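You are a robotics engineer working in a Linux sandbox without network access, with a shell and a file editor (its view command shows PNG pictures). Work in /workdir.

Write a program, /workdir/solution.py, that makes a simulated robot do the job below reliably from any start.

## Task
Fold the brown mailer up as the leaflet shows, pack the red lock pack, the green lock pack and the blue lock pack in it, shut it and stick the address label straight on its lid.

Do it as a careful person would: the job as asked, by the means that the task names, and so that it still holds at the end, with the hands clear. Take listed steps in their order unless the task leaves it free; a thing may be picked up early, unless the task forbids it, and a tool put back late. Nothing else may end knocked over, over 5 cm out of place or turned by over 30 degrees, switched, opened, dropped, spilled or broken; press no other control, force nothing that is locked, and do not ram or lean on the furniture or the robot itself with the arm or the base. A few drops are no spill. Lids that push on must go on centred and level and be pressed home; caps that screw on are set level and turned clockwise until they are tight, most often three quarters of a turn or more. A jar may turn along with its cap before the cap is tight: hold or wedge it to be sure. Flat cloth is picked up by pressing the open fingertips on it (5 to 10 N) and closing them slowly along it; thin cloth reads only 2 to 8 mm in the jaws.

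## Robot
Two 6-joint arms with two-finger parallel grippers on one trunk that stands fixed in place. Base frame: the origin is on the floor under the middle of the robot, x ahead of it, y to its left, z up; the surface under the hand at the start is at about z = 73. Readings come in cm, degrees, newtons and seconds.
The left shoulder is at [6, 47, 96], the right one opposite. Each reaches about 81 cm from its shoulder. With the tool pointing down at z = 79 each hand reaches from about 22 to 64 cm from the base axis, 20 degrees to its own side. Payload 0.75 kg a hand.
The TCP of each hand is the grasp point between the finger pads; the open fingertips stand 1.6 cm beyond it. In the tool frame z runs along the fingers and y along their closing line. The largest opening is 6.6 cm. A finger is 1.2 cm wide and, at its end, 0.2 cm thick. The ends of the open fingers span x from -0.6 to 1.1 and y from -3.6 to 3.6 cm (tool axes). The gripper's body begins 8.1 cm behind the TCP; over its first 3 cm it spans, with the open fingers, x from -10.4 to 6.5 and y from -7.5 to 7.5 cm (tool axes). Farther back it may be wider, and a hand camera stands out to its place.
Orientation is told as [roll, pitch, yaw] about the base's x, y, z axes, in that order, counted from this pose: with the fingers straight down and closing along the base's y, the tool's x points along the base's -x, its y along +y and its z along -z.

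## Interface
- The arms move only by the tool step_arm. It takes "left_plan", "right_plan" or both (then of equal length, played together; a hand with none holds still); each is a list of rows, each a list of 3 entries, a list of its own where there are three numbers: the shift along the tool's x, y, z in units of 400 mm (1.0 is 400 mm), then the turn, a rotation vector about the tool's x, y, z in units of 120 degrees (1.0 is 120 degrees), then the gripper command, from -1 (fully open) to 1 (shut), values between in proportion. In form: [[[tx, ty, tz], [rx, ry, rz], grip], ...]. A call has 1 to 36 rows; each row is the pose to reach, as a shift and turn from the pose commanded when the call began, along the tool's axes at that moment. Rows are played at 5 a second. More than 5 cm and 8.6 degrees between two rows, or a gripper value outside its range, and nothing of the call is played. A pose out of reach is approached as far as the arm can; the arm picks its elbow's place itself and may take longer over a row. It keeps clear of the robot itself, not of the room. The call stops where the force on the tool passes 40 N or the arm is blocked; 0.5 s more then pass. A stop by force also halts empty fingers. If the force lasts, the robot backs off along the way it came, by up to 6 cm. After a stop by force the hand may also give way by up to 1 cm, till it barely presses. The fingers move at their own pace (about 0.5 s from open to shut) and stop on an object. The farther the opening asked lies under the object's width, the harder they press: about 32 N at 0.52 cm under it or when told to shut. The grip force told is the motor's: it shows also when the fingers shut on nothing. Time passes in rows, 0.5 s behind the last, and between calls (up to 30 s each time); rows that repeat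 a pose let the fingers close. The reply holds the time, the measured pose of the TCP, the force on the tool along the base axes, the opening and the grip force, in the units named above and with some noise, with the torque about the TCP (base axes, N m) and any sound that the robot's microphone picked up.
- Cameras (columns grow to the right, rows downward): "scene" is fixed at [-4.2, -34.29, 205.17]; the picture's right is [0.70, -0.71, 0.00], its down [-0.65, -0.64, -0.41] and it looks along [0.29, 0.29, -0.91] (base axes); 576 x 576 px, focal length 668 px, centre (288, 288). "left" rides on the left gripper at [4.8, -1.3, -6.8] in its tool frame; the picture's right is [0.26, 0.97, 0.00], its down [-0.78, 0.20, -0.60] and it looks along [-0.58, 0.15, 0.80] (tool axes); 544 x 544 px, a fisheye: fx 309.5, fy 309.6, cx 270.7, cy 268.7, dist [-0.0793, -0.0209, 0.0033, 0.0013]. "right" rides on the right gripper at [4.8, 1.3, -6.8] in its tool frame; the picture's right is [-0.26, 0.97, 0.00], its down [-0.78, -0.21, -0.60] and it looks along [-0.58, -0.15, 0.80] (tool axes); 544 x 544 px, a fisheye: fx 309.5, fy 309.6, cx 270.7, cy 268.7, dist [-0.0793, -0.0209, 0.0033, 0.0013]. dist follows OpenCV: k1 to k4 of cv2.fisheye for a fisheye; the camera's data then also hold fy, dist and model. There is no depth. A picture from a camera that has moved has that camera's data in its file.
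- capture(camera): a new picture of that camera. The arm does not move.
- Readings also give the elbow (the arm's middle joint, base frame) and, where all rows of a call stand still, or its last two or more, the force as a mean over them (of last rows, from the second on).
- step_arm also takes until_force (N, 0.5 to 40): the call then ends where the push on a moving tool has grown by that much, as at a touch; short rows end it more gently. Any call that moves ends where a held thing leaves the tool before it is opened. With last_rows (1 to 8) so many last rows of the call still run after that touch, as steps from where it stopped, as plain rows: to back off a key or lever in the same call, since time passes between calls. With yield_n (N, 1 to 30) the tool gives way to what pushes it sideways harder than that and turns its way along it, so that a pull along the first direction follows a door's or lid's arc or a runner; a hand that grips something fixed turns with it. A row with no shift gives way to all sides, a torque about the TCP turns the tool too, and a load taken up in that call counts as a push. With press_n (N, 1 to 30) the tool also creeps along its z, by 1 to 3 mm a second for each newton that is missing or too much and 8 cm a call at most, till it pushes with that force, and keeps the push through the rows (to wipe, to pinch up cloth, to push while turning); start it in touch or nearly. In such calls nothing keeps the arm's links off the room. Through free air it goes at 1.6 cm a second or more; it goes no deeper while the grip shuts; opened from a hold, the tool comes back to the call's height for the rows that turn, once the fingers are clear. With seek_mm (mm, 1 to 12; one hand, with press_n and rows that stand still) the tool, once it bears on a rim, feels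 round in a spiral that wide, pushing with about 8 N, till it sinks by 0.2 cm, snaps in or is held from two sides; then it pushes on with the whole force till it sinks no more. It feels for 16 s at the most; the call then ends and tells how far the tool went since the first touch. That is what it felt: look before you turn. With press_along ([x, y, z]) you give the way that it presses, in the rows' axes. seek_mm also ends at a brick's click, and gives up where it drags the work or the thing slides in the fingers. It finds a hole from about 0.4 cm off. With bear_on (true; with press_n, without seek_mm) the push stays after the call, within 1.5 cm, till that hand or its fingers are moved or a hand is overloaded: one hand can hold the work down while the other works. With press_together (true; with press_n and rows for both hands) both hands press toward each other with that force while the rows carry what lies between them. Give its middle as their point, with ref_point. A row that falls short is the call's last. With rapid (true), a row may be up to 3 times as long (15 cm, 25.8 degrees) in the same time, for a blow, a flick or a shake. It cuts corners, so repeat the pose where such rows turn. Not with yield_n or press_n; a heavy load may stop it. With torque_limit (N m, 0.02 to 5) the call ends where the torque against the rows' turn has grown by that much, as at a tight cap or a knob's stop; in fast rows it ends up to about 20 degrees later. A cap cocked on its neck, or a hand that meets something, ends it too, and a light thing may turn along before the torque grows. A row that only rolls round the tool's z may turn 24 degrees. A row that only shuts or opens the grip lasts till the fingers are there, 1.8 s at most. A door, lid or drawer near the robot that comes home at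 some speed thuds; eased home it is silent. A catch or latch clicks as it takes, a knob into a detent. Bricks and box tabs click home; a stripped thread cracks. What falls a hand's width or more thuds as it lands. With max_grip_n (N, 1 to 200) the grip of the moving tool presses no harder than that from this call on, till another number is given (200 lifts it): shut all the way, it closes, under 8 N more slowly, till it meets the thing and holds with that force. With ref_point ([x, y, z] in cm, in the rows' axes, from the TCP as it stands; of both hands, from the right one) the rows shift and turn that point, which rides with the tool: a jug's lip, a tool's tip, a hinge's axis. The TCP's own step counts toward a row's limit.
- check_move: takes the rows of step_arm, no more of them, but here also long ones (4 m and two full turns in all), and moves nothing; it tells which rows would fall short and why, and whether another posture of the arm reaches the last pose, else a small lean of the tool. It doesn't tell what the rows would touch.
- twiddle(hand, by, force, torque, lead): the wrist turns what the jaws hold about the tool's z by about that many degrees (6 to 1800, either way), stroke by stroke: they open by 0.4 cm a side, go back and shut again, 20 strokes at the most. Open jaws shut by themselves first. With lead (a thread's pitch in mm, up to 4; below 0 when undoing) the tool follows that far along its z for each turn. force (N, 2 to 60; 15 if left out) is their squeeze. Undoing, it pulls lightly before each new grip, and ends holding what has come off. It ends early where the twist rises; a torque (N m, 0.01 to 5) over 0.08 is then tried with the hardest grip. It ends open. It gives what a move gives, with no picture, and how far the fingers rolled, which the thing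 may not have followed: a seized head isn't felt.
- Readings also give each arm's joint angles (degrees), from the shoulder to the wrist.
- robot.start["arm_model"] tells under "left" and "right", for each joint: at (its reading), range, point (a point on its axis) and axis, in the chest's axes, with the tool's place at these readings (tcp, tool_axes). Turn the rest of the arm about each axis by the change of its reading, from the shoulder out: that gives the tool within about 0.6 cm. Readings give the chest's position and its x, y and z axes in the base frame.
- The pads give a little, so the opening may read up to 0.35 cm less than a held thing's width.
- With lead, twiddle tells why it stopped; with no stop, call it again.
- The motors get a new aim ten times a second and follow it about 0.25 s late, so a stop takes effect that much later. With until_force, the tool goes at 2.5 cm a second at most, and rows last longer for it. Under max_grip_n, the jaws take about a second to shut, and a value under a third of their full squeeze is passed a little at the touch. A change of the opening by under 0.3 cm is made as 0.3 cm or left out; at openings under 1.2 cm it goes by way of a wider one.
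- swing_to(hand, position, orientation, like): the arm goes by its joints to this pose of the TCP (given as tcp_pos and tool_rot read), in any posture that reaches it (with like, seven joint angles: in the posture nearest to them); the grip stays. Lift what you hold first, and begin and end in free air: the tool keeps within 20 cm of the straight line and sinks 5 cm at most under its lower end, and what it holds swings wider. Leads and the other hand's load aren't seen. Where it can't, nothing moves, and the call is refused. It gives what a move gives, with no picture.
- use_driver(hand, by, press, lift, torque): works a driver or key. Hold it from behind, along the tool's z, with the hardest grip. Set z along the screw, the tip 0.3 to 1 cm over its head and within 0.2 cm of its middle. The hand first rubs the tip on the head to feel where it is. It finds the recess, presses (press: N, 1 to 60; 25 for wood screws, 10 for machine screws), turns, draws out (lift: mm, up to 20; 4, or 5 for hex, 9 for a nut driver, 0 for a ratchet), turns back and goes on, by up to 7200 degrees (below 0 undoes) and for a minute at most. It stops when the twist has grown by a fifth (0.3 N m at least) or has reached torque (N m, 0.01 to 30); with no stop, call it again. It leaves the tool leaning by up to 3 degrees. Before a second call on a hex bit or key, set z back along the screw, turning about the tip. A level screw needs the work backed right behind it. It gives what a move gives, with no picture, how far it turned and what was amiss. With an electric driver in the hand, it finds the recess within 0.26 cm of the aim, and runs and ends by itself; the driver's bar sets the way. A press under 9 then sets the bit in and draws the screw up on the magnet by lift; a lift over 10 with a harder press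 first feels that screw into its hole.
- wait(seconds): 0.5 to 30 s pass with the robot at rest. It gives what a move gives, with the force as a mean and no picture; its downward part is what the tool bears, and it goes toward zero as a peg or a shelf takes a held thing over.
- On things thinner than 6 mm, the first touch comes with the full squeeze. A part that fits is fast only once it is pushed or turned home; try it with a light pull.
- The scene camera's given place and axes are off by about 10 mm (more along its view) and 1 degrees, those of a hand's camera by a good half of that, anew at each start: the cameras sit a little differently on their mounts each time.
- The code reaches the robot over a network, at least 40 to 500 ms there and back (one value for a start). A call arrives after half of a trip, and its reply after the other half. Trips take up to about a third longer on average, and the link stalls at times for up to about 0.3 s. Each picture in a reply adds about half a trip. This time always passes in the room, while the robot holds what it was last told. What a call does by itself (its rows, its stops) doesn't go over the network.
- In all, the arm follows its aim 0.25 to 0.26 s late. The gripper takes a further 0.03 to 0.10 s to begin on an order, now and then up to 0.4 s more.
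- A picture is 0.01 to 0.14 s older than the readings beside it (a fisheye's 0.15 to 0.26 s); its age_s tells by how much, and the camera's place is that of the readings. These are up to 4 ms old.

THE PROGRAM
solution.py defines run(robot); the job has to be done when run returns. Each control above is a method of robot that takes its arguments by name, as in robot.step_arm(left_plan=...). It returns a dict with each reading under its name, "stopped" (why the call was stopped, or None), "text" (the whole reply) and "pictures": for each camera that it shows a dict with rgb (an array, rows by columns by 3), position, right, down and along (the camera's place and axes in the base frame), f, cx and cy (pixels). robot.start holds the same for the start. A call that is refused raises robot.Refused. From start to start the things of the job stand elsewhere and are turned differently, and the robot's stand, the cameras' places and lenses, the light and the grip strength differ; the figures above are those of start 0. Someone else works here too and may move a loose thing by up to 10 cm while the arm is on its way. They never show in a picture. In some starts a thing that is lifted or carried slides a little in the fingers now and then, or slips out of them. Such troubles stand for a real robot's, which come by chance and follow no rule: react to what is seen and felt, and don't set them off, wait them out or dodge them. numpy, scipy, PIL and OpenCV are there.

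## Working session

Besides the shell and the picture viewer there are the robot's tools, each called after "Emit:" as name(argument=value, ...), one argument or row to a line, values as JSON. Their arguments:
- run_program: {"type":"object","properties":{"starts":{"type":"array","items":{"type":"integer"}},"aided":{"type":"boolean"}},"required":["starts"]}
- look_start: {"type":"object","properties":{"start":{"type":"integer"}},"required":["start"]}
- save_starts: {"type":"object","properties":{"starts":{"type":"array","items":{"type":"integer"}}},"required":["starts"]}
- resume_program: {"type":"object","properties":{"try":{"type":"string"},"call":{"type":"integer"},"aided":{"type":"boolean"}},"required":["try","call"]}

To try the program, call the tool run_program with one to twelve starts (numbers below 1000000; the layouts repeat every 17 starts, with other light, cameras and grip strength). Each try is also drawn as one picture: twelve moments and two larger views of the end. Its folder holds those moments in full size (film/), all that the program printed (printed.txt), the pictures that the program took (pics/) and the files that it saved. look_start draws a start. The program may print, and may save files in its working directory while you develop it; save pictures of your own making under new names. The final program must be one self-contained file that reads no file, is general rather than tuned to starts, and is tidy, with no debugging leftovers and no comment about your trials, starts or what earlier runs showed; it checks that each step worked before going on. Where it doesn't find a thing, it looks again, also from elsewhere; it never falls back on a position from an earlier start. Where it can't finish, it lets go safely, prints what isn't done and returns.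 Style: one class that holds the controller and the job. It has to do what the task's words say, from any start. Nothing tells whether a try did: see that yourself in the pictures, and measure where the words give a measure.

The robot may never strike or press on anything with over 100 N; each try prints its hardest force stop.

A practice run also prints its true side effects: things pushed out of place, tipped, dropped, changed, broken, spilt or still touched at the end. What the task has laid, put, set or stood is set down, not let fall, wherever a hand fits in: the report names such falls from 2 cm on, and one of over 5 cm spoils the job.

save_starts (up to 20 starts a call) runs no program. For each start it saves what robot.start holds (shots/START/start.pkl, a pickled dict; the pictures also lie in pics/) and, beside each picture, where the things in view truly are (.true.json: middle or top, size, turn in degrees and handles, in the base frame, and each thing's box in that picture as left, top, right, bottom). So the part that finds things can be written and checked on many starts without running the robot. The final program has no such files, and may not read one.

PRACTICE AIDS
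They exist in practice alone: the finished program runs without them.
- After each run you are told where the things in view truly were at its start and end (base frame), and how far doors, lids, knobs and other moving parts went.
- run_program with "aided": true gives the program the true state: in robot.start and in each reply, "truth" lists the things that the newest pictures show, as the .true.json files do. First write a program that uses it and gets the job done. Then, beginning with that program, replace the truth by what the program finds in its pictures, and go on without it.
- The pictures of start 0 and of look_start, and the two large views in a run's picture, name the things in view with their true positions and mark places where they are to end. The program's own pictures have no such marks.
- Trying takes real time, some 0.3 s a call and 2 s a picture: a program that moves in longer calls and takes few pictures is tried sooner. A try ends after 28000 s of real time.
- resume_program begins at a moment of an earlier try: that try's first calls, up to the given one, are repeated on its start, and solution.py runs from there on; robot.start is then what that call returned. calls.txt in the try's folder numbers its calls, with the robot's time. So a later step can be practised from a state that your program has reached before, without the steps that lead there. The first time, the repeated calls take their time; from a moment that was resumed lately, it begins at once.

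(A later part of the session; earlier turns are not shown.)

View /workdir/tmp/a.png

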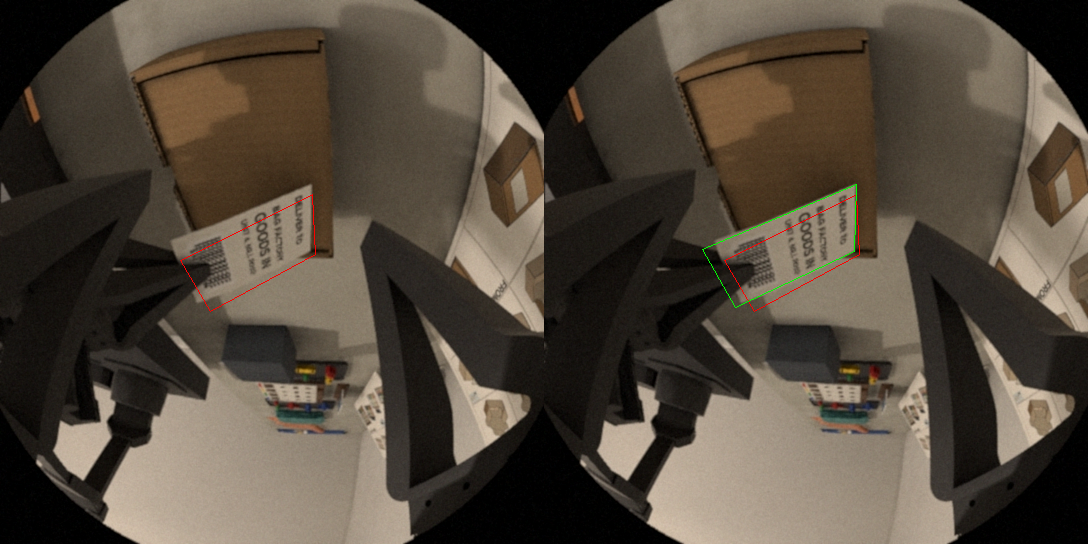

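Emit:
run_program(
  starts=[137,144,146,147,148,149,150,151,152,153,154,155],
)

```text
start 137: the program ran to its end; ended at 1003 s after 444 calls; force stops 2, the hardest at 40 N; side effects: none; picture: runs/112_start137/film.png
truly, at the start (base frame, cm): brown mailer middle [25.8, 3.1, 73.1], turned -69.0 degrees; red lock pack middle [43.1, 15.8, 74.3], turned -174.0 degrees; brown mailer inside top [26.2, 3.2, 73.3], turned -69.0 degrees; green lock pack middle [31.3, 27.7, 74.0], turned -151.0 degrees; blue lock pack middle [52.3, 27.6, 74.0], turned 166.0 degrees; address label middle [26.6, -35.8, 80.5], turned -93.0 degrees; brown mailer right back ear middle [38.4, -4.5, 73.1], turned to 0.0 degrees (shut 90.0, open 0.0); brown mailer right outer wall middle [30.4, -8.5, 73.1], turned to -0.0 degrees (shut 90.0, open 0.0); brown mailer right wall top middle [31.7, -11.8, 73.1], turned to -0.0 degrees (shut 90.0, open 0.0); brown mailer right inner wall middle [32.9, -15.0, 73.1], turned to -0.0 degrees (shut 90.0, open 0.0); brown mailer back wall middle [34.3, 6.4, 73.1], turned to -0.0 degrees (shut 90.0, open 0.0); brown mailer right lid wing middle [46.4, -0.2, 73.1], turned to 0.0 degrees (shut 90.0, open 0.0); brown mailer right front ear middle [21.8, -11.0, 73.1], turned to -0.0 degrees (shut 90.0, open 0.0); brown mailer lid middle [42.5, 9.6, 73.1], turned to -0.0 degrees (shut 90.0, open 0.0); brown mailer left lid wing middle [38.8, 19.5, 73.1], turned to 0.0 degrees (shut 90.0, open 0.0); brown mailer front wall middle [17.4, -0.2, 73.1], turned to 0.0 degrees (shut 90.0, open 0.0)
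truly, at the end (base frame, cm): brown mailer middle [40.0, 0.8, 73.1], turned -89.0 degrees; address label middle [40.2, -1.7, 79.4], turned -89.0 degrees; brown mailer right wall top middle [40.2, -8.2, 79.5], turned to 80.2 degrees (shut 90.0, open 0.0); brown mailer left wall top middle [39.8, 9.8, 79.5], turned to 81.0 degrees (shut 90.0, open 0.0); brown mailer right outer wall middle [40.2, -8.6, 76.3], turned to 89.6 degrees (shut 90.0, open 0.0); brown mailer right inner wall middle [40.2, -7.9, 76.5], turned to 99.1 degrees (shut 90.0, open 0.0); brown mailer right lid wing middle [40.2, -6.9, 76.9], turned to 103.1 degrees (shut 90.0, open 0.0); brown mailer left outer wall middle [39.8, 10.1, 76.3], turned to 89.6 degrees (shut 90.0, open 0.0); brown mailer left lid wing middle [39.9, 9.0, 76.9], turned to 89.1 degrees (shut 90.0, open 0.0); brown mailer left inner wall middle [39.8, 9.4, 76.5], turned to 98.3 degrees (shut 90.0, open 0.0); brown mailer left front ear middle [36.5, 9.7, 76.2], turned to 89.5 degrees (shut 90.0, open 0.0); brown mailer lid middle [40.1, 0.8, 79.2], turned to 91.5 degrees (shut 90.0, open 0.0); brown mailer back wall middle [45.8, 0.9, 76.3], turned to 90.8 degrees (shut 90.0, open 0.0); brown mailer tuck flap middle [34.4, 0.7, 76.2], turned to 88.1 degrees (shut 90.0, open 0.0); brown mailer front wall middle [34.1, 0.6, 76.3], turned to 89.4 degrees (shut 90.0, open 0.0); label feeder middle [30.4, -36.0, 76.7], turned -93.0 degrees
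truly, parts that move: brown mailer right back ear turns from 90 (shut) to 0 (open) degrees: 0 at the start, -47.7 to 140.9 on the way, 89.5 at the end; brown mailer right outer wall turns from 90 (shut) to 0 (open) degrees: -0 at the start, -0.1 to 90.4 on the way, 89.6 at the end; brown mailer right wall top turns from 90 (shut) to 0 (open) degrees: -0 at the start, -0.4 to 98.2 on the way, 80.2 at the end; brown mailer right inner wall turns from 90 (shut) to 0 (open) degrees: -0 at the start, -0 to 109.7 on the way, 99.1 at the end; brown mailer back wall turns from 90 (shut) to 0 (open) degrees: -0 at the start, -0.1 to 116 on the way, 90.8 at the end; brown mailer right lid wing turns from 90 (shut) to 0 (open) degrees: 0 at the start, 0 to 172 on the way, 103.1 at the end; brown mailer right front ear turns from 90 (shut) to 0 (open) degrees: -0 at the start, -62.9 to 156 on the way, 89.5 at the end; brown mailer lid turns from 90 (shut) to 0 (open) degrees: -0 at the start, -65.1 to 91.5 on the way, 91.5 at the end
The mailer is folded, packed, shut and labelled.

start 144: the program ran to its end; ended at 1049 s after 426 calls; force stops 1, the hardest at 40 N; side effects: none; picture: runs/112_start144/film.png
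truly, at the start (base frame, cm): brown mailer middle [29.6, -7.0, 73.1], turned -91.0 degrees; red lock pack middle [31.5, 23.4, 74.0], turned -171.0 degrees; brown mailer inside top [30.0, -7.0, 73.3], turned -91.0 degrees; green lock pack middle [64.4, 24.0, 74.0], turned 76.0 degrees; blue lock pack middle [48.1, 14.5, 74.0], turned -61.0 degrees; address label middle [43.5, -35.4, 80.5], turned -68.0 degrees; brown mailer back wall middle [38.6, -7.1, 73.1], turned to -0.0 degrees (shut 90.0, open 0.0); brown mailer left inner wall middle [29.9, 12.5, 73.1], turned to 0.0 degrees (shut 90.0, open 0.0); brown mailer right outer wall middle [29.4, -19.5, 73.1], turned to -0.0 degrees (shut 90.0, open 0.0); brown mailer right back ear middle [38.3, -18.7, 73.1], turned to 0.0 degrees (shut 90.0, open 0.0); brown mailer left wall top middle [29.8, 9.0, 73.1], turned to 0.0 degrees (shut 90.0, open 0.0); brown mailer right wall top middle [29.3, -22.9, 73.1], turned to 0.0 degrees (shut 90.0, open 0.0); brown mailer left outer wall middle [29.8, 5.5, 73.1], turned to -0.0 degrees (shut 90.0, open 0.0); brown mailer front wall middle [20.6, -6.8, 73.1], turned to 0.0 degrees (shut 90.0, open 0.0); brown mailer right front ear middle [20.5, -18.4, 73.1], turned to -0.0 degrees (shut 90.0, open 0.0); brown mailer left back ear middle [38.7, 4.5, 73.1], turned to 0.0 degrees (shut 90.0, open 0.0)
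truly, at the end (base frame, cm): brown mailer middle [39.3, 0.8, 73.1], turned -90.0 degrees; address label middle [39.5, -2.0, 79.4], turned -89.0 degrees; brown mailer right wall top middle [39.3, -8.2, 79.5], turned to 80.2 degrees (shut 90.0, open 0.0); brown mailer left wall top middle [39.3, 9.8, 79.5], turned to 82.3 degrees (shut 90.0, open 0.0); brown mailer right outer wall middle [39.3, -8.6, 76.3], turned to 89.6 degrees (shut 90.0, open 0.0); brown mailer left outer wall middle [39.3, 10.1, 76.3], turned to 89.6 degrees (shut 90.0, open 0.0); brown mailer right inner wall middle [39.3, -7.9, 76.5], turned to 99.1 degrees (shut 90.0, open 0.0); brown mailer right lid wing middle [39.4, -6.9, 76.9], turned to 103.0 degrees (shut 90.0, open 0.0); brown mailer left lid wing middle [39.4, 8.9, 76.9], turned to 92.4 degrees (shut 90.0, open 0.0); brown mailer left inner wall middle [39.3, 9.4, 76.4], turned to 97.0 degrees (shut 90.0, open 0.0); brown mailer left front ear middle [36.0, 9.8, 76.2], turned to 89.5 degrees (shut 90.0, open 0.0); brown mailer lid middle [39.3, 0.8, 79.2], turned to 91.5 degrees (shut 90.0, open 0.0); label feeder middle [47.1, -34.0, 76.7], turned -68.0 degrees; brown mailer back wall middle [45.1, 0.8, 76.3], turned to 90.8 degrees (shut 90.0, open 0.0); brown mailer tuck flap middle [33.6, 0.8, 76.2], turned to 88.1 degrees (shut 90.0, open 0.0); brown mailer front wall middle [33.3, 0.8, 76.3], turned to 89.6 degrees (shut 90.0, open 0.0)
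truly, parts that move: brown mailer back wall turns from 90 (shut) to 0 (open) degrees: -0 at the start, -0.1 to 111.4 on the way, 90.8 at the end; brown mailer left inner wall turns from 90 (shut) to 0 (open) degrees: 0 at the start, 0 to 110 on the way, 97 at the end; brown mailer right outer wall turns from 90 (shut) to 0 (open) degrees: -0 at the start, -0.1 to 90.4 on the way, 89.6 at the end; brown mailer right back ear turns from 90 (shut) to 0 (open) degrees: 0 at the start, -57.9 to 139.4 on the way, 89.5 at the end; brown mailer left wall top turns from 90 (shut) to 0 (open) degrees: 0 at the start, -0.7 to 97.5 on the way, 82.3 at the end; brown mailer right wall top turns from 90 (shut) to 0 (open) degrees: 0 at the start, -0.7 to 98.2 on the way, 80.2 at the end; brown mailer left outer wall turns from 90 (shut) to 0 (open) degrees: -0 at the start, -0.1 to 90.4 on the way, 89.6 at the end; brown mailer front wall turns from 90 (shut) to 0 (open) degrees: 0 at the start, 0 to 149.5 on the way, 89.6 at the end
The mailer is folded, packed, shut and labelled.

start 146: the program ran to its end; ended at 1068 s after 497 calls; force stops 0; side effects: none; picture: runs/112_start146/film.png
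truly, at the start (base frame, cm): brown mailer middle [30.3, -12.0, 73.1], turned -80.0 degrees; red lock pack middle [28.2, 17.7, 74.0], turned -17.0 degrees; brown mailer inside top [30.7, -11.9, 73.3], turned -80.0 degrees; green lock pack middle [41.7, 15.7, 74.0], turned 69.0 degrees; blue lock pack middle [63.7, 17.7, 74.0], turned 58.0 degrees; address label middle [40.3, -37.2, 80.5], turned -121.0 degrees; label feeder middle [43.6, -39.1, 76.7], turned -121.0 degrees; brown mailer left inner wall middle [26.8, 7.1, 73.1], turned to 0.0 degrees (shut 90.0, open 0.0); brown mailer right back ear middle [41.1, -21.8, 73.1], turned to 0.0 degrees (shut 90.0, open 0.0); brown mailer left wall top middle [27.4, 3.7, 73.1], turned to 0.0 degrees (shut 90.0, open 0.0); brown mailer left back ear middle [37.0, 1.0, 73.1], turned to 0.0 degrees (shut 90.0, open 0.0); brown mailer right lid wing middle [49.9, -19.2, 73.1], turned to 0.0 degrees (shut 90.0, open 0.0); brown mailer left outer wall middle [28.1, 0.3, 73.1], turned to -0.0 degrees (shut 90.0, open 0.0); brown mailer right wall top middle [33.1, -27.7, 73.1], turned to 0.0 degrees (shut 90.0, open 0.0); brown mailer right inner wall middle [33.7, -31.1, 73.1], turned to 0.0 degrees (shut 90.0, open 0.0); brown mailer right outer wall middle [32.5, -24.3, 73.1], turned to -0.0 degrees (shut 90.0, open 0.0)
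truly, at the end (base frame, cm): brown mailer middle [40.5, -2.3, 73.1], turned -89.0 degrees; address label middle [40.8, -5.2, 79.5], turned -88.0 degrees; brown mailer right wall top middle [40.7, -11.3, 79.5], turned to 80.9 degrees (shut 90.0, open 0.0); brown mailer left wall top middle [40.3, 6.8, 79.5], turned to 81.5 degrees (shut 90.0, open 0.0); brown mailer right outer wall middle [40.7, -11.6, 76.3], turned to 89.6 degrees (shut 90.0, open 0.0); brown mailer right inner wall middle [40.7, -10.9, 76.5], turned to 98.3 degrees (shut 90.0, open 0.0); brown mailer right lid wing middle [40.7, -9.9, 76.9], turned to 103.0 degrees (shut 90.0, open 0.0); brown mailer left outer wall middle [40.3, 7.1, 76.3], turned to 89.6 degrees (shut 90.0, open 0.0); brown mailer left lid wing middle [40.4, 5.8, 76.9], turned to 92.5 degrees (shut 90.0, open 0.0); brown mailer left inner wall middle [40.3, 6.4, 76.5], turned to 97.8 degrees (shut 90.0, open 0.0); brown mailer left front ear middle [37.0, 6.7, 76.2], turned to 89.5 degrees (shut 90.0, open 0.0); brown mailer lid middle [40.6, -2.3, 79.2], turned to 91.5 degrees (shut 90.0, open 0.0); brown mailer back wall middle [46.3, -2.1, 76.3], turned to 90.8 degrees (shut 90.0, open 0.0); label feeder middle [43.6, -39.1, 76.7], turned -121.0 degrees; brown mailer tuck flap middle [34.9, -2.4, 76.2], turned to 88.1 degrees (shut 90.0, open 0.0); brown mailer front wall middle [34.6, -2.4, 76.3], turned to 89.5 degrees (shut 90.0, open 0.0)
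truly, parts that move: brown mailer left inner wall turns from 90 (shut) to 0 (open) degrees: 0 at the start, 0 to 109.8 on the way, 97.8 at the end; brown mailer right back ear turns from 90 (shut) to 0 (open) degrees: 0 at the start, -69.7 to 141 on the way, 89.5 at the end; brown mailer left wall top turns from 90 (shut) to 0 (open) degrees: 0 at the start, -4.7 to 91.8 on the way, 81.5 at the end; brown mailer left back ear turns from 90 (shut) to 0 (open) degrees: 0 at the start, -78.8 to 146.8 on the way, 89.5 at the end; brown mailer right lid wing turns from 90 (shut) to 0 (open) degrees: 0 at the start, 0 to 172 on the way, 103 at the end; brown mailer left outer wall turns from 90 (shut) to 0 (open) degrees: -0 at the start, -1.1 to 90.4 on the way, 89.6 at the end; brown mailer right wall top turns from 90 (shut) to 0 (open) degrees: 0 at the start, -0.5 to 97.8 on the way, 80.9 at the end; brown mailer right inner wall turns from 90 (shut) to 0 (open) degrees: 0 at the start, 0 to 110.1 on the way, 98.3 at the end
The mailer is folded, packed, shut and labelled.

start 147: the program ran to its end; ended at 967 s after 421 calls; force stops 0; side effects: none; picture: runs/112_start147/film.png
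truly, at the start (base frame, cm): brown mailer middle [26.7, 9.0, 73.2], turned -104.0 degrees; red lock pack middle [53.2, 19.1, 74.2], turned 119.0 degrees; brown mailer inside top [27.1, 8.9, 73.3], turned -104.0 degrees; green lock pack middle [26.2, 32.0, 74.2], turned 172.0 degrees; blue lock pack middle [58.5, 31.8, 74.0], turned -86.0 degrees; address label middle [35.4, -33.1, 80.5], turned -85.0 degrees; brown mailer right back ear middle [32.6, -4.4, 73.2], turned to -0.0 degrees (shut 90.0, open 0.0); brown mailer back wall middle [35.5, 6.9, 73.2], turned to -0.0 degrees (shut 90.0, open 0.0); brown mailer right lid wing middle [41.6, -5.5, 73.1], turned to 0.0 degrees (shut 90.0, open 0.0); brown mailer lid middle [44.1, 4.7, 73.1], turned to 0.0 degrees (shut 90.0, open 0.0); brown mailer right outer wall middle [23.7, -3.1, 73.1], turned to -0.0 degrees (shut 90.0, open 0.0); brown mailer right wall top middle [22.8, -6.5, 73.1], turned to 0.0 degrees (shut 90.0, open 0.0); brown mailer right inner wall middle [22.0, -9.8, 73.1], turned to 0.0 degrees (shut 90.0, open 0.0); brown mailer tuck flap middle [52.4, 2.7, 73.1], turned to 0.0 degrees (shut 90.0, open 0.0); brown mailer left back ear middle [38.2, 18.2, 73.2], turned to -0.0 degrees (shut 90.0, open 0.0); brown mailer left lid wing middle [46.7, 14.9, 73.1], turned to -0.0 degrees (shut 90.0, open 0.0)
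truly, at the end (base frame, cm): brown mailer middle [39.3, 1.1, 73.1], turned -89.0 degrees; address label middle [39.4, -1.9, 79.4], turned -90.0 degrees; brown mailer right wall top middle [39.4, -7.9, 79.5], turned to 82.3 degrees (shut 90.0, open 0.0); brown mailer left wall top middle [39.1, 10.1, 79.5], turned to 82.2 degrees (shut 90.0, open 0.0); brown mailer right outer wall middle [39.5, -8.3, 76.3], turned to 89.6 degrees (shut 90.0, open 0.0); brown mailer right inner wall middle [39.4, -7.6, 76.4], turned to 97.0 degrees (shut 90.0, open 0.0); brown mailer right lid wing middle [39.5, -6.6, 76.9], turned to 103.1 degrees (shut 90.0, open 0.0); brown mailer left outer wall middle [39.1, 10.4, 76.3], turned to 89.6 degrees (shut 90.0, open 0.0); brown mailer left lid wing middle [39.3, 9.1, 76.9], turned to 94.8 degrees (shut 90.0, open 0.0); brown mailer left inner wall middle [39.2, 9.7, 76.4], turned to 97.1 degrees (shut 90.0, open 0.0); brown mailer left front ear middle [35.9, 10.0, 76.2], turned to 89.5 degrees (shut 90.0, open 0.0); label feeder middle [39.2, -32.8, 76.7], turned -85.0 degrees; brown mailer lid middle [39.4, 1.1, 79.2], turned to 91.5 degrees (shut 90.0, open 0.0); brown mailer back wall middle [45.2, 1.2, 76.3], turned to 90.8 degrees (shut 90.0, open 0.0); brown mailer tuck flap middle [33.7, 1.0, 76.2], turned to 88.1 degrees (shut 90.0, open 0.0); brown mailer front wall middle [33.4, 1.0, 76.3], turned to 89.5 degrees (shut 90.0, open 0.0)
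truly, parts that move: brown mailer right back ear turns from 90 (shut) to 0 (open) degrees: -0 at the start, -61.8 to 152.3 on the way, 89.5 at the end; brown mailer back wall turns from 90 (shut) to 0 (open) degrees: -0 at the start, -0.1 to 110.3 on the way, 90.8 at the end; brown mailer right lid wing turns from 90 (shut) to 0 (open) degrees: 0 at the start, 0 to 172 on the way, 103.1 at the end; brown mailer lid turns from 90 (shut) to 0 (open) degrees: 0 at the start, -64.6 to 91.5 on the way, 91.5 at the end; brown mailer right outer wall turns from 90 (shut) to 0 (open) degrees: -0 at the start, -0.8 to 90.4 on the way, 89.6 at the end; brown mailer right wall top turns from 90 (shut) to 0 (open) degrees: 0 at the start, -0.4 to 97.9 on the way, 82.3 at the end; brown mailer right inner wall turns from 90 (shut) to 0 (open) degrees: 0 at the start, 0 to 110.1 on the way, 97 at the end; brown mailer tuck flap turns from 90 (shut) to 0 (open) degrees: 0 at the start, 0 to 115.2 on the way, 88.1 at the end
The mailer is folded, packed, shut and labelled.

start 148: the program ran to its end; ended at 1009 s after 436 calls; force stops 0; side effects: none; picture: runs/112_start148/film.png
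truly, at the start (base frame, cm): brown mailer middle [31.1, -2.3, 73.1], turned -107.0 degrees; red lock pack middle [29.9, 26.5, 74.0], turned 97.0 degrees; brown mailer inside top [31.4, -2.4, 73.3], turned -107.0 degrees; green lock pack middle [40.9, 25.3, 74.0], turned 15.0 degrees; blue lock pack middle [52.4, 18.4, 74.0], turned 173.0 degrees; address label middle [33.6, -37.1, 80.5], turned -91.0 degrees; brown mailer left inner wall middle [36.7, 16.3, 73.1], turned to 0.0 degrees (shut 90.0, open 0.0); brown mailer left wall top middle [35.7, 13.0, 73.1], turned to 0.0 degrees (shut 90.0, open 0.0); brown mailer left outer wall middle [34.7, 9.7, 73.1], turned to -0.0 degrees (shut 90.0, open 0.0); brown mailer left front ear middle [25.9, 11.4, 73.1], turned to -0.0 degrees (shut 90.0, open 0.0); brown mailer back wall middle [39.7, -4.9, 73.1], turned to -0.0 degrees (shut 90.0, open 0.0); brown mailer right back ear middle [36.2, -16.0, 73.1], turned to 0.0 degrees (shut 90.0, open 0.0); brown mailer right outer wall middle [27.4, -14.3, 73.1], turned to -0.0 degrees (shut 90.0, open 0.0); brown mailer left back ear middle [43.0, 6.2, 73.1], turned to 0.0 degrees (shut 90.0, open 0.0); brown mailer right wall top middle [26.4, -17.6, 73.1], turned to 0.0 degrees (shut 90.0, open 0.0); brown mailer lid middle [48.2, -7.5, 73.1], turned to -0.0 degrees (shut 90.0, open 0.0)
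truly, at the end (base frame, cm): brown mailer middle [39.5, 0.7, 73.1], turned -89.0 degrees; address label middle [39.6, -1.8, 79.4], turned -89.0 degrees; brown mailer right wall top middle [39.6, -8.4, 79.5], turned to 82.4 degrees (shut 90.0, open 0.0); brown mailer left wall top middle [39.4, 9.7, 79.5], turned to 81.5 degrees (shut 90.0, open 0.0); brown mailer right outer wall middle [39.7, -8.7, 76.3], turned to 89.6 degrees (shut 90.0, open 0.0); brown mailer right inner wall middle [39.6, -8.0, 76.4], turned to 96.9 degrees (shut 90.0, open 0.0); brown mailer right lid wing middle [39.7, -7.0, 76.9], turned to 103.0 degrees (shut 90.0, open 0.0); brown mailer left outer wall middle [39.4, 10.0, 76.3], turned to 89.6 degrees (shut 90.0, open 0.0); brown mailer left inner wall middle [39.4, 9.3, 76.5], turned to 97.8 degrees (shut 90.0, open 0.0); brown mailer left lid wing middle [39.5, 8.4, 76.9], turned to 100.5 degrees (shut 90.0, open 0.0); brown mailer left front ear middle [36.1, 9.6, 76.2], turned to 89.5 degrees (shut 90.0, open 0.0); brown mailer lid middle [39.6, 0.7, 79.2], turned to 91.5 degrees (shut 90.0, open 0.0); brown mailer back wall middle [45.4, 0.7, 76.3], turned to 90.8 degrees (shut 90.0, open 0.0); label feeder middle [37.4, -37.1, 76.7], turned -91.0 degrees; brown mailer tuck flap middle [33.9, 0.6, 76.2], turned to 88.1 degrees (shut 90.0, open 0.0); brown mailer front wall middle [33.6, 0.6, 76.3], turned to 89.6 degrees (shut 90.0, open 0.0)
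truly, parts that move: brown mailer left inner wall turns from 90 (shut) to 0 (open) degrees: 0 at the start, 0 to 109.7 on the way, 97.8 at the end; brown mailer left wall top turns from 90 (shut) to 0 (open) degrees: 0 at the start, -0.6 to 96.4 on the way, 81.5 at the end; brown mailer left outer wall turns from 90 (shut) to 0 (open) degrees: -0 at the start, -0.2 to 90.4 on the way, 89.6 at the end; brown mailer left front ear turns from 90 (shut) to 0 (open) degrees: -0 at the start, -61.6 to 146.8 on the way, 89.5 at the end; brown mailer back wall turns from 90 (shut) to 0 (open) degrees: -0 at the start, -0.1 to 149 on the way, 90.8 at the end; brown mailer right back ear turns from 90 (shut) to 0 (open) degrees: 0 at the start, -42.1 to 143 on the way, 89.5 at the end; brown mailer right outer wall turns from 90 (shut) to 0 (open) degrees: -0 at the start, -5.6 to 90.4 on the way, 89.6 at the end; brown mailer left back ear turns from 90 (shut) to 0 (open) degrees: 0 at the start, -74.5 to 146.9 on the way, 89.5 at the end
The mailer is folded, packed, shut and labelled.

start 149: the program ran to its end; ended at 996 s after 447 calls; force stops 0; side effects: none; picture: runs/112_start149/film.png
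truly, at the start (base frame, cm): brown mailer middle [23.9, -6.0, 73.1], turned -82.0 degrees; red lock pack middle [21.3, 22.8, 74.0], turned 13.0 degrees; brown mailer inside top [24.2, -5.9, 73.3], turned -82.0 degrees; green lock pack middle [31.2, 22.1, 74.0], turned -74.0 degrees; blue lock pack middle [40.6, 22.2, 74.0], turned -93.0 degrees; address label middle [49.8, -33.9, 80.5], turned -124.0 degrees; brown mailer left lid wing middle [40.1, 7.1, 73.1], turned to 0.0 degrees (shut 90.0, open 0.0); brown mailer left back ear middle [31.0, 6.8, 73.1], turned to 0.0 degrees (shut 90.0, open 0.0); brown mailer right back ear middle [34.4, -16.2, 73.1], turned to 0.0 degrees (shut 90.0, open 0.0); brown mailer left inner wall middle [21.0, 13.2, 73.1], turned to 0.0 degrees (shut 90.0, open 0.0); brown mailer right outer wall middle [25.7, -18.3, 73.1], turned to -0.0 degrees (shut 90.0, open 0.0); brown mailer left wall top middle [21.5, 9.8, 73.1], turned to 0.0 degrees (shut 90.0, open 0.0); brown mailer right wall top middle [26.2, -21.8, 73.1], turned to 0.0 degrees (shut 90.0, open 0.0); brown mailer back wall middle [32.8, -4.6, 73.1], turned to -0.0 degrees (shut 90.0, open 0.0); brown mailer left outer wall middle [22.0, 6.4, 73.1], turned to -0.0 degrees (shut 90.0, open 0.0); brown mailer right lid wing middle [43.2, -13.7, 73.1], turned to 0.0 degrees (shut 90.0, open 0.0)
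truly, at the end (base frame, cm): brown mailer middle [40.1, 1.5, 73.1], turned -90.0 degrees; address label middle [40.2, -1.3, 79.4], turned -90.0 degrees; brown mailer right wall top middle [40.1, -7.5, 79.5], turned to 80.8 degrees (shut 90.0, open 0.0); brown mailer left wall top middle [40.0, 10.5, 79.5], turned to 80.4 degrees (shut 90.0, open 0.0); brown mailer right outer wall middle [40.1, -7.9, 76.3], turned to 89.6 degrees (shut 90.0, open 0.0); brown mailer right inner wall middle [40.1, -7.2, 76.5], turned to 98.4 degrees (shut 90.0, open 0.0); brown mailer right lid wing middle [40.2, -6.2, 76.9], turned to 103.1 degrees (shut 90.0, open 0.0); brown mailer left outer wall middle [40.0, 10.8, 76.3], turned to 89.6 degrees (shut 90.0, open 0.0); brown mailer left lid wing middle [40.1, 9.3, 76.9], turned to 98.2 degrees (shut 90.0, open 0.0); brown mailer left inner wall middle [40.0, 10.1, 76.5], turned to 98.9 degrees (shut 90.0, open 0.0); brown mailer left front ear middle [36.7, 10.5, 76.2], turned to 89.5 degrees (shut 90.0, open 0.0); brown mailer lid middle [40.1, 1.5, 79.2], turned to 91.5 degrees (shut 90.0, open 0.0); brown mailer back wall middle [45.9, 1.5, 76.3], turned to 90.8 degrees (shut 90.0, open 0.0); brown mailer tuck flap middle [34.4, 1.5, 76.2], turned to 88.1 degrees (shut 90.0, open 0.0); brown mailer front wall middle [34.1, 1.5, 76.3], turned to 89.5 degrees (shut 90.0, open 0.0); label feeder middle [53.0, -36.0, 76.7], turned -124.0 degrees
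truly, parts that move: brown mailer left lid wing turns from 90 (shut) to 0 (open) degrees: 0 at the start, 0 to 172 on the way, 98.2 at the end; brown mailer left back ear turns from 90 (shut) to 0 (open) degrees: 0 at the start, -74.8 to 148 on the way, 89.5 at the end; brown mailer right back ear turns from 90 (shut) to 0 (open) degrees: 0 at the start, -45.8 to 138.6 on the way, 89.5 at the end; brown mailer left inner wall turns from 90 (shut) to 0 (open) degrees: 0 at the start, 0 to 109.8 on the way, 98.9 at the end; brown mailer right outer wall turns from 90 (shut) to 0 (open) degrees: -0 at the start, -3.8 to 90.4 on the way, 89.6 at the end; brown mailer left wall top turns from 90 (shut) to 0 (open) degrees: 0 at the start, -0.3 to 96.2 on the way, 80.4 at the end; brown mailer right wall top turns from 90 (shut) to 0 (open) degrees: 0 at the start, -0.6 to 98.1 on the way, 80.8 at the end; brown mailer back wall turns from 90 (shut) to 0 (open) degrees: -0 at the start, -0 to 148.2 on the way, 90.8 at the end
The mailer is folded, packed, shut and labelled.

start 150: the program ran to its end; ended at 877 s after 384 calls; force stops 4, the hardest at 44 N; side effects: none; picture: runs/112_start150/film.png
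truly, at the start (base frame, cm): brown mailer middle [25.6, -6.1, 73.1], turned -99.0 degrees; red lock pack middle [46.1, 10.2, 74.0], turned -59.0 degrees; brown mailer inside top [26.0, -6.2, 73.3], turned -99.0 degrees; green lock pack middle [41.0, 20.7, 74.0], turned 20.0 degrees; blue lock pack middle [57.6, 19.9, 74.0], turned 50.0 degrees; address label middle [30.1, -41.3, 80.5], turned -85.0 degrees; brown mailer left inner wall middle [28.7, 13.0, 73.1], turned to 0.0 degrees (shut 90.0, open 0.0); brown mailer left wall top middle [28.1, 9.7, 73.1], turned to 0.0 degrees (shut 90.0, open 0.0); brown mailer left back ear middle [36.2, 3.9, 73.1], turned to 0.0 degrees (shut 90.0, open 0.0); brown mailer left outer wall middle [27.6, 6.2, 73.1], turned to -0.0 degrees (shut 90.0, open 0.0); brown mailer right back ear middle [32.6, -19.0, 73.1], turned to 0.0 degrees (shut 90.0, open 0.0); brown mailer right lid wing middle [41.7, -19.4, 73.1], turned to 0.0 degrees (shut 90.0, open 0.0); brown mailer left lid wing middle [45.1, 1.4, 73.1], turned to 0.0 degrees (shut 90.0, open 0.0); brown mailer back wall middle [34.6, -7.6, 73.1], turned to -0.0 degrees (shut 90.0, open 0.0); brown mailer right outer wall middle [23.6, -18.5, 73.1], turned to -0.0 degrees (shut 90.0, open 0.0); brown mailer lid middle [43.3, -9.0, 73.1], turned to -0.0 degrees (shut 90.0, open 0.0)
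truly, at the end (base frame, cm): brown mailer middle [30.0, 1.5, 73.1], turned -75.0 degrees; red lock pack middle [31.4, -1.4, 74.3], turned -74.0 degrees; brown mailer inside top [30.3, 1.6, 73.3], turned -75.0 degrees; green lock pack middle [29.6, 4.4, 74.3], turned 106.0 degrees; blue lock pack middle [30.3, 1.7, 76.3], turned 106.0 degrees; address label middle [30.1, -41.3, 80.5], turned -85.0 degrees; brown mailer left lid wing middle [35.6, 13.9, 84.6], turned to 9.9 degrees (shut 90.0, open 0.0); brown mailer right lid wing middle [41.5, -6.3, 84.4], turned to -0.0 degrees (shut 90.0, open 0.0); brown mailer tuck flap middle [43.0, 5.0, 91.6], turned to 0.1 degrees (shut 90.0, open 0.0); brown mailer right wall top middle [32.3, -7.3, 79.5], turned to 81.1 degrees (shut 90.0, open 0.0); brown mailer left wall top middle [27.6, 10.2, 79.5], turned to 80.3 degrees (shut 90.0, open 0.0); brown mailer lid middle [38.7, 3.8, 84.3], turned to -31.4 degrees (shut 90.0, open 0.0); brown mailer right outer wall middle [32.4, -7.6, 76.3], turned to 89.6 degrees (shut 90.0, open 0.0); brown mailer right inner wall middle [32.2, -6.9, 76.5], turned to 98.2 degrees (shut 90.0, open 0.0); brown mailer left outer wall middle [27.5, 10.5, 76.3], turned to 89.6 degrees (shut 90.0, open 0.0); brown mailer left inner wall middle [27.7, 9.8, 76.5], turned to 99.0 degrees (shut 90.0, open 0.0)
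truly, parts that move: brown mailer left inner wall turns from 90 (shut) to 0 (open) degrees: 0 at the start, 0 to 110.1 on the way, 99 at the end; brown mailer left wall top turns from 90 (shut) to 0 (open) degrees: 0 at the start, -1.5 to 93.2 on the way, 80.3 at the end; brown mailer left back ear turns from 90 (shut) to 0 (open) degrees: 0 at the start, -78.8 to 140.8 on the way, 89.5 at the end; brown mailer left outer wall turns from 90 (shut) to 0 (open) degrees: -0 at the start, -0.3 to 90.4 on the way, 89.6 at the end; brown mailer right back ear turns from 90 (shut) to 0 (open) degrees: 0 at the start, -59.1 to 144.2 on the way, 89.5 at the end; brown mailer right lid wing turns from 90 (shut) to 0 (open) degrees: 0 at the start, 0 to 0.1 on the way, -0 at the end; brown mailer left lid wing turns from 90 (shut) to 0 (open) degrees: 0 at the start, 0 to 38.9 on the way, 9.9 at the end; brown mailer back wall turns from 90 (shut) to 0 (open) degrees: -0 at the start, -0.1 to 102.1 on the way, 89.4 at the end
Stopped, as the box could not be taken hold of. Not done: shutting it, labelling it.

start 151: the program ran to its end; ended at 1085 s after 465 calls; force stops 1, the hardest at 40 N; side effects: none; picture: runs/112_start151/film.png
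truly, at the start (base frame, cm): brown mailer middle [31.3, -6.9, 73.1], turned -68.0 degrees; red lock pack middle [26.6, 17.4, 74.2], turned 4.0 degrees; brown mailer inside top [31.7, -6.7, 73.3], turned -68.0 degrees; green lock pack middle [45.6, 18.6, 74.0], turned 179.0 degrees; blue lock pack middle [56.3, 17.9, 74.0], turned 160.0 degrees; address label middle [40.1, -35.3, 80.5], turned -99.0 degrees; brown mailer left lid wing middle [44.1, 9.6, 73.1], turned to 0.0 degrees (shut 90.0, open 0.0); brown mailer left back ear middle [35.3, 7.2, 73.1], turned to 0.0 degrees (shut 90.0, open 0.0); brown mailer left wall top middle [25.4, 8.0, 73.1], turned to -0.0 degrees (shut 90.0, open 0.0); brown mailer left outer wall middle [26.7, 4.7, 73.1], turned to -0.0 degrees (shut 90.0, open 0.0); brown mailer left inner wall middle [24.1, 11.1, 73.1], turned to 0.0 degrees (shut 90.0, open 0.0); brown mailer lid middle [48.0, -0.3, 73.1], turned to -0.0 degrees (shut 90.0, open 0.0); brown mailer back wall middle [39.7, -3.5, 73.1], turned to 0.0 degrees (shut 90.0, open 0.0); brown mailer tuck flap middle [55.9, 2.9, 73.1], turned to -0.0 degrees (shut 90.0, open 0.0); brown mailer right outer wall middle [35.9, -18.5, 73.1], turned to 0.0 degrees (shut 90.0, open 0.0); brown mailer right front ear middle [27.3, -21.0, 73.2], turned to -0.0 degrees (shut 90.0, open 0.0)
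truly, at the end (base frame, cm): brown mailer middle [39.5, -1.2, 73.1], turned -90.0 degrees; address label middle [39.5, -4.2, 79.4], turned -90.0 degrees; brown mailer right wall top middle [39.5, -10.2, 79.5], turned to 80.6 degrees (shut 90.0, open 0.0); brown mailer left wall top middle [39.5, 7.8, 79.5], turned to 79.4 degrees (shut 90.0, open 0.0); brown mailer right outer wall middle [39.5, -10.5, 76.3], turned to 89.6 degrees (shut 90.0, open 0.0); brown mailer right inner wall middle [39.5, -9.8, 76.5], turned to 98.6 degrees (shut 90.0, open 0.0); brown mailer right lid wing middle [39.6, -8.8, 76.9], turned to 103.0 degrees (shut 90.0, open 0.0); brown mailer left outer wall middle [39.5, 8.2, 76.3], turned to 89.7 degrees (shut 90.0, open 0.0); brown mailer left inner wall middle [39.5, 7.5, 76.5], turned to 99.8 degrees (shut 90.0, open 0.0); brown mailer left lid wing middle [39.6, 6.6, 76.9], turned to 99.5 degrees (shut 90.0, open 0.0); brown mailer left front ear middle [36.2, 7.8, 76.2], turned to 89.5 degrees (shut 90.0, open 0.0); brown mailer lid middle [39.6, -1.2, 79.2], turned to 91.5 degrees (shut 90.0, open 0.0); label feeder middle [43.9, -35.9, 76.7], turned -99.0 degrees; brown mailer back wall middle [45.4, -1.2, 76.3], turned to 90.8 degrees (shut 90.0, open 0.0); brown mailer tuck flap middle [33.9, -1.2, 76.2], turned to 88.1 degrees (shut 90.0, open 0.0); brown mailer front wall middle [33.6, -1.2, 76.3], turned to 89.5 degrees (shut 90.0, open 0.0)
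truly, parts that move: brown mailer left lid wing turns from 90 (shut) to 0 (open) degrees: 0 at the start, 0 to 172 on the way, 99.5 at the end; brown mailer left back ear turns from 90 (shut) to 0 (open) degrees: 0 at the start, -73.7 to 149.1 on the way, 89.5 at the end; brown mailer left wall top turns from 90 (shut) to 0 (open) degrees: -0 at the start, -0.5 to 93.7 on the way, 79.4 at the end; brown mailer left outer wall turns from 90 (shut) to 0 (open) degrees: -0 at the start, -0.2 to 90.4 on the way, 89.7 at the end; brown mailer left inner wall turns from 90 (shut) to 0 (open) degrees: 0 at the start, 0 to 110.3 on the way, 99.8 at the end; brown mailer lid turns from 90 (shut) to 0 (open) degrees: -0 at the start, -56.6 to 91.5 on the way, 91.5 at the end; brown mailer back wall turns from 90 (shut) to 0 (open) degrees: 0 at the start, -0.1 to 148.9 on the way, 90.8 at the end; brown mailer tuck flap turns from 90 (shut) to 0 (open) degrees: -0 at the start, -0 to 115.2 on the way, 88.1 at the end
The mailer is folded, packed, shut and labelled.

start 152: the program ran to its end; ended at 1010 s after 431 calls; force stops 0; side effects: none; picture: runs/112_start152/film.png
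truly, at the start (base frame, cm): brown mailer middle [30.2, -8.3, 73.1], turned -96.0 degrees; red lock pack middle [26.3, 25.1, 74.0], turned 130.0 degrees; brown mailer inside top [30.6, -8.4, 73.3], turned -96.0 degrees; green lock pack middle [51.6, 20.4, 74.0], turned 109.0 degrees; blue lock pack middle [37.6, 21.4, 74.0], turned 167.0 degrees; address label middle [44.9, -34.2, 80.5], turned -113.0 degrees; brown mailer left inner wall middle [32.4, 11.0, 73.1], turned to 0.0 degrees (shut 90.0, open 0.0); brown mailer left wall top middle [32.0, 7.5, 73.1], turned to 0.0 degrees (shut 90.0, open 0.0); brown mailer back wall middle [39.2, -9.3, 73.1], turned to -0.0 degrees (shut 90.0, open 0.0); brown mailer left outer wall middle [31.6, 4.1, 73.1], turned to -0.0 degrees (shut 90.0, open 0.0); brown mailer right back ear middle [37.8, -20.9, 73.1], turned to 0.0 degrees (shut 90.0, open 0.0); brown mailer right outer wall middle [28.9, -20.8, 73.1], turned to -0.0 degrees (shut 90.0, open 0.0); brown mailer left front ear middle [22.7, 4.2, 73.1], turned to -0.0 degrees (shut 90.0, open 0.0); brown mailer left back ear middle [40.4, 2.2, 73.1], turned to 0.0 degrees (shut 90.0, open 0.0); brown mailer front wall middle [21.3, -7.3, 73.1], turned to 0.0 degrees (shut 90.0, open 0.0); brown mailer lid middle [48.1, -10.3, 73.1], turned to -0.0 degrees (shut 90.0, open 0.0)
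truly, at the end (base frame, cm): brown mailer middle [39.8, 0.5, 73.1], turned -89.0 degrees; address label middle [39.8, -2.0, 79.4], turned -90.0 degrees; brown mailer right wall top middle [39.9, -8.5, 79.5], turned to 84.1 degrees (shut 90.0, open 0.0); brown mailer left wall top middle [39.7, 9.5, 79.5], turned to 82.1 degrees (shut 90.0, open 0.0); brown mailer right outer wall middle [39.9, -8.9, 76.3], turned to 89.6 degrees (shut 90.0, open 0.0); brown mailer right lid wing middle [40.0, -7.2, 76.9], turned to 103.1 degrees (shut 90.0, open 0.0); brown mailer right inner wall middle [39.9, -8.1, 76.4], turned to 95.2 degrees (shut 90.0, open 0.0); brown mailer left outer wall middle [39.7, 9.8, 76.3], turned to 89.6 degrees (shut 90.0, open 0.0); brown mailer left lid wing middle [39.8, 8.5, 76.9], turned to 94.8 degrees (shut 90.0, open 0.0); brown mailer left inner wall middle [39.7, 9.1, 76.4], turned to 97.2 degrees (shut 90.0, open 0.0); brown mailer left front ear middle [36.4, 9.5, 76.2], turned to 89.5 degrees (shut 90.0, open 0.0); brown mailer lid middle [39.9, 0.5, 79.2], turned to 91.5 degrees (shut 90.0, open 0.0); brown mailer back wall middle [45.7, 0.5, 76.3], turned to 90.8 degrees (shut 90.0, open 0.0); brown mailer tuck flap middle [34.2, 0.4, 76.2], turned to 88.1 degrees (shut 90.0, open 0.0); brown mailer front wall middle [33.9, 0.4, 76.3], turned to 89.6 degrees (shut 90.0, open 0.0); label feeder middle [48.4, -35.7, 76.7], turned -113.0 degrees
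truly, parts that move: brown mailer left inner wall turns from 90 (shut) to 0 (open) degrees: 0 at the start, 0 to 109.6 on the way, 97.2 at the end; brown mailer left wall top turns from 90 (shut) to 0 (open) degrees: 0 at the start, -1.4 to 96.6 on the way, 82.1 at the end; brown mailer back wall turns from 90 (shut) to 0 (open) degrees: -0 at the start, -0.1 to 106.7 on the way, 90.8 at the end; brown mailer left outer wall turns from 90 (shut) to 0 (open) degrees: -0 at the start, -0.2 to 90.4 on the way, 89.6 at the end; brown mailer right back ear turns from 90 (shut) to 0 (open) degrees: 0 at the start, -59.6 to 142.3 on the way, 89.5 at the end; brown mailer right outer wall turns from 90 (shut) to 0 (open) degrees: -0 at the start, -0.1 to 90.4 on the way, 89.6 at the end; brown mailer left front ear turns from 90 (shut) to 0 (open) degrees: -0 at the start, -35.6 to 145.8 on the way, 89.5 at the end; brown mailer left back ear turns from 90 (shut) to 0 (open) degrees: 0 at the start, -78.8 to 143.4 on the way, 89.5 at the end
The mailer is folded, packed, shut and labelled.

start 153: the program ran to its end; ended at 1081 s after 487 calls; force stops 4, the hardest at 41 N; side effects: none; picture: runs/112_start153/film.png
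truly, at the start (base frame, cm): brown mailer middle [25.6, -6.6, 73.1], turned -99.0 degrees; red lock pack middle [24.1, 25.1, 74.0], turned -94.0 degrees; brown mailer inside top [26.0, -6.7, 73.3], turned -99.0 degrees; green lock pack middle [34.4, 27.2, 74.0], turned 88.0 degrees; blue lock pack middle [49.9, 16.1, 74.0], turned -44.0 degrees; address label middle [45.3, -35.6, 80.5], turned -74.0 degrees; brown mailer right back ear middle [32.6, -19.5, 73.1], turned to 0.0 degrees (shut 90.0, open 0.0); brown mailer back wall middle [34.5, -8.0, 73.1], turned to -0.0 degrees (shut 90.0, open 0.0); brown mailer left inner wall middle [28.5, 12.6, 73.1], turned to 0.0 degrees (shut 90.0, open 0.0); brown mailer left wall top middle [28.0, 9.2, 73.1], turned to 0.0 degrees (shut 90.0, open 0.0); brown mailer right outer wall middle [23.6, -19.0, 73.1], turned to -0.0 degrees (shut 90.0, open 0.0); brown mailer right lid wing middle [41.7, -19.8, 73.1], turned to 0.0 degrees (shut 90.0, open 0.0); brown mailer right wall top middle [23.1, -22.4, 73.1], turned to 0.0 degrees (shut 90.0, open 0.0); brown mailer left outer wall middle [27.5, 5.7, 73.1], turned to -0.0 degrees (shut 90.0, open 0.0); brown mailer lid middle [43.3, -9.4, 73.1], turned to -0.0 degrees (shut 90.0, open 0.0); brown mailer left back ear middle [36.2, 3.5, 73.1], turned to 0.0 degrees (shut 90.0, open 0.0)
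truly, at the end (base frame, cm): brown mailer middle [40.0, 0.1, 73.1], turned -90.0 degrees; address label middle [40.0, -2.0, 79.4], turned -89.0 degrees; brown mailer right wall top middle [40.1, -8.9, 79.5], turned to 81.5 degrees (shut 90.0, open 0.0); brown mailer left wall top middle [39.9, 9.1, 79.5], turned to 82.0 degrees (shut 90.0, open 0.0); brown mailer right outer wall middle [40.1, -9.2, 76.3], turned to 89.6 degrees (shut 90.0, open 0.0); brown mailer right inner wall middle [40.1, -8.5, 76.5], turned to 97.8 degrees (shut 90.0, open 0.0); brown mailer right lid wing middle [40.1, -7.6, 76.9], turned to 103.1 degrees (shut 90.0, open 0.0); brown mailer left outer wall middle [39.9, 9.5, 76.3], turned to 89.6 degrees (shut 90.0, open 0.0); brown mailer left inner wall middle [39.9, 8.8, 76.4], turned to 97.3 degrees (shut 90.0, open 0.0); brown mailer left lid wing middle [40.0, 7.8, 76.9], turned to 103.0 degrees (shut 90.0, open 0.0); brown mailer left front ear middle [36.6, 9.1, 76.2], turned to 89.5 degrees (shut 90.0, open 0.0); brown mailer lid middle [40.0, 0.1, 79.2], turned to 91.5 degrees (shut 90.0, open 0.0); label feeder middle [48.9, -34.6, 76.7], turned -74.0 degrees; brown mailer back wall middle [45.8, 0.2, 76.3], turned to 90.8 degrees (shut 90.0, open 0.0); brown mailer tuck flap middle [34.4, 0.1, 76.2], turned to 88.1 degrees (shut 90.0, open 0.0); brown mailer front wall middle [34.1, 0.1, 76.3], turned to 89.6 degrees (shut 90.0, open 0.0)
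truly, parts that move: brown mailer right back ear turns from 90 (shut) to 0 (open) degrees: 0 at the start, -54.9 to 144.3 on the way, 89.5 at the end; brown mailer back wall turns from 90 (shut) to 0 (open) degrees: -0 at the start, -0.1 to 126.9 on the way, 90.8 at the end; brown mailer left inner wall turns from 90 (shut) to 0 (open) degrees: 0 at the start, 0 to 110 on the way, 97.3 at the end; brown mailer left wall top turns from 90 (shut) to 0 (open) degrees: 0 at the start, -0.4 to 96.5 on the way, 82 at the end; brown mailer right outer wall turns from 90 (shut) to 0 (open) degrees: -0 at the start, -0.3 to 90.4 on the way, 89.6 at the end; brown mailer right lid wing turns from 90 (shut) to 0 (open) degrees: 0 at the start, 0 to 172 on the way, 103.1 at the end; brown mailer right wall top turns from 90 (shut) to 0 (open) degrees: 0 at the start, -0.7 to 97.9 on the way, 81.5 at the end; brown mailer left outer wall turns from 90 (shut) to 0 (open) degrees: -0 at the start, -0.3 to 90.4 on the way, 89.6 at the end
The mailer is folded, packed, shut and labelled.

start 154: the program ran to its end; ended at 1101 s after 467 calls; force stops 2, the hardest at 40 N; side effects: none; picture: runs/112_start154/film.png
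truly, at the start (base frame, cm): brown mailer middle [25.8, 3.1, 73.1], turned -69.0 degrees; red lock pack middle [43.1, 15.8, 74.3], turned -174.0 degrees; brown mailer inside top [26.2, 3.2, 73.3], turned -69.0 degrees; green lock pack middle [31.3, 27.7, 74.0], turned -151.0 degrees; blue lock pack middle [52.3, 27.6, 74.0], turned 166.0 degrees; address label middle [26.6, -35.8, 80.5], turned -93.0 degrees; brown mailer right back ear middle [38.4, -4.5, 73.1], turned to 0.0 degrees (shut 90.0, open 0.0); brown mailer right outer wall middle [30.4, -8.5, 73.1], turned to -0.0 degrees (shut 90.0, open 0.0); brown mailer left lid wing middle [38.8, 19.5, 73.1], turned to 0.0 degrees (shut 90.0, open 0.0); brown mailer right wall top middle [31.7, -11.8, 73.1], turned to -0.0 degrees (shut 90.0, open 0.0); brown mailer back wall middle [34.3, 6.4, 73.1], turned to -0.0 degrees (shut 90.0, open 0.0); brown mailer right inner wall middle [32.9, -15.0, 73.1], turned to -0.0 degrees (shut 90.0, open 0.0); brown mailer right lid wing middle [46.4, -0.2, 73.1], turned to 0.0 degrees (shut 90.0, open 0.0); brown mailer left back ear middle [29.9, 17.2, 73.1], turned to 0.0 degrees (shut 90.0, open 0.0); brown mailer right front ear middle [21.8, -11.0, 73.1], turned to -0.0 degrees (shut 90.0, open 0.0); brown mailer lid middle [42.5, 9.6, 73.1], turned to -0.0 degrees (shut 90.0, open 0.0)
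truly, at the end (base frame, cm): brown mailer middle [40.0, 0.4, 73.1], turned -90.0 degrees; address label middle [40.2, -2.2, 79.4], turned -90.0 degrees; brown mailer right wall top middle [40.0, -8.6, 79.5], turned to 80.0 degrees (shut 90.0, open 0.0); brown mailer left wall top middle [40.0, 9.4, 79.5], turned to 80.1 degrees (shut 90.0, open 0.0); brown mailer right outer wall middle [40.0, -9.0, 76.3], turned to 89.6 degrees (shut 90.0, open 0.0); brown mailer right inner wall middle [40.0, -8.2, 76.5], turned to 99.3 degrees (shut 90.0, open 0.0); brown mailer right lid wing middle [40.1, -7.3, 76.9], turned to 103.0 degrees (shut 90.0, open 0.0); brown mailer left outer wall middle [40.0, 9.7, 76.3], turned to 89.6 degrees (shut 90.0, open 0.0); brown mailer left lid wing middle [40.1, 8.5, 76.9], turned to 92.2 degrees (shut 90.0, open 0.0); brown mailer left inner wall middle [40.0, 9.0, 76.5], turned to 99.1 degrees (shut 90.0, open 0.0); brown mailer left front ear middle [36.7, 9.4, 76.2], turned to 89.5 degrees (shut 90.0, open 0.0); brown mailer lid middle [40.1, 0.4, 79.2], turned to 91.5 degrees (shut 90.0, open 0.0); brown mailer back wall middle [45.9, 0.4, 76.3], turned to 90.8 degrees (shut 90.0, open 0.0); brown mailer tuck flap middle [34.4, 0.4, 76.2], turned to 88.1 degrees (shut 90.0, open 0.0); brown mailer front wall middle [34.1, 0.4, 76.3], turned to 89.5 degrees (shut 90.0, open 0.0); label feeder middle [30.5, -36.0, 76.7], turned -92.0 degrees
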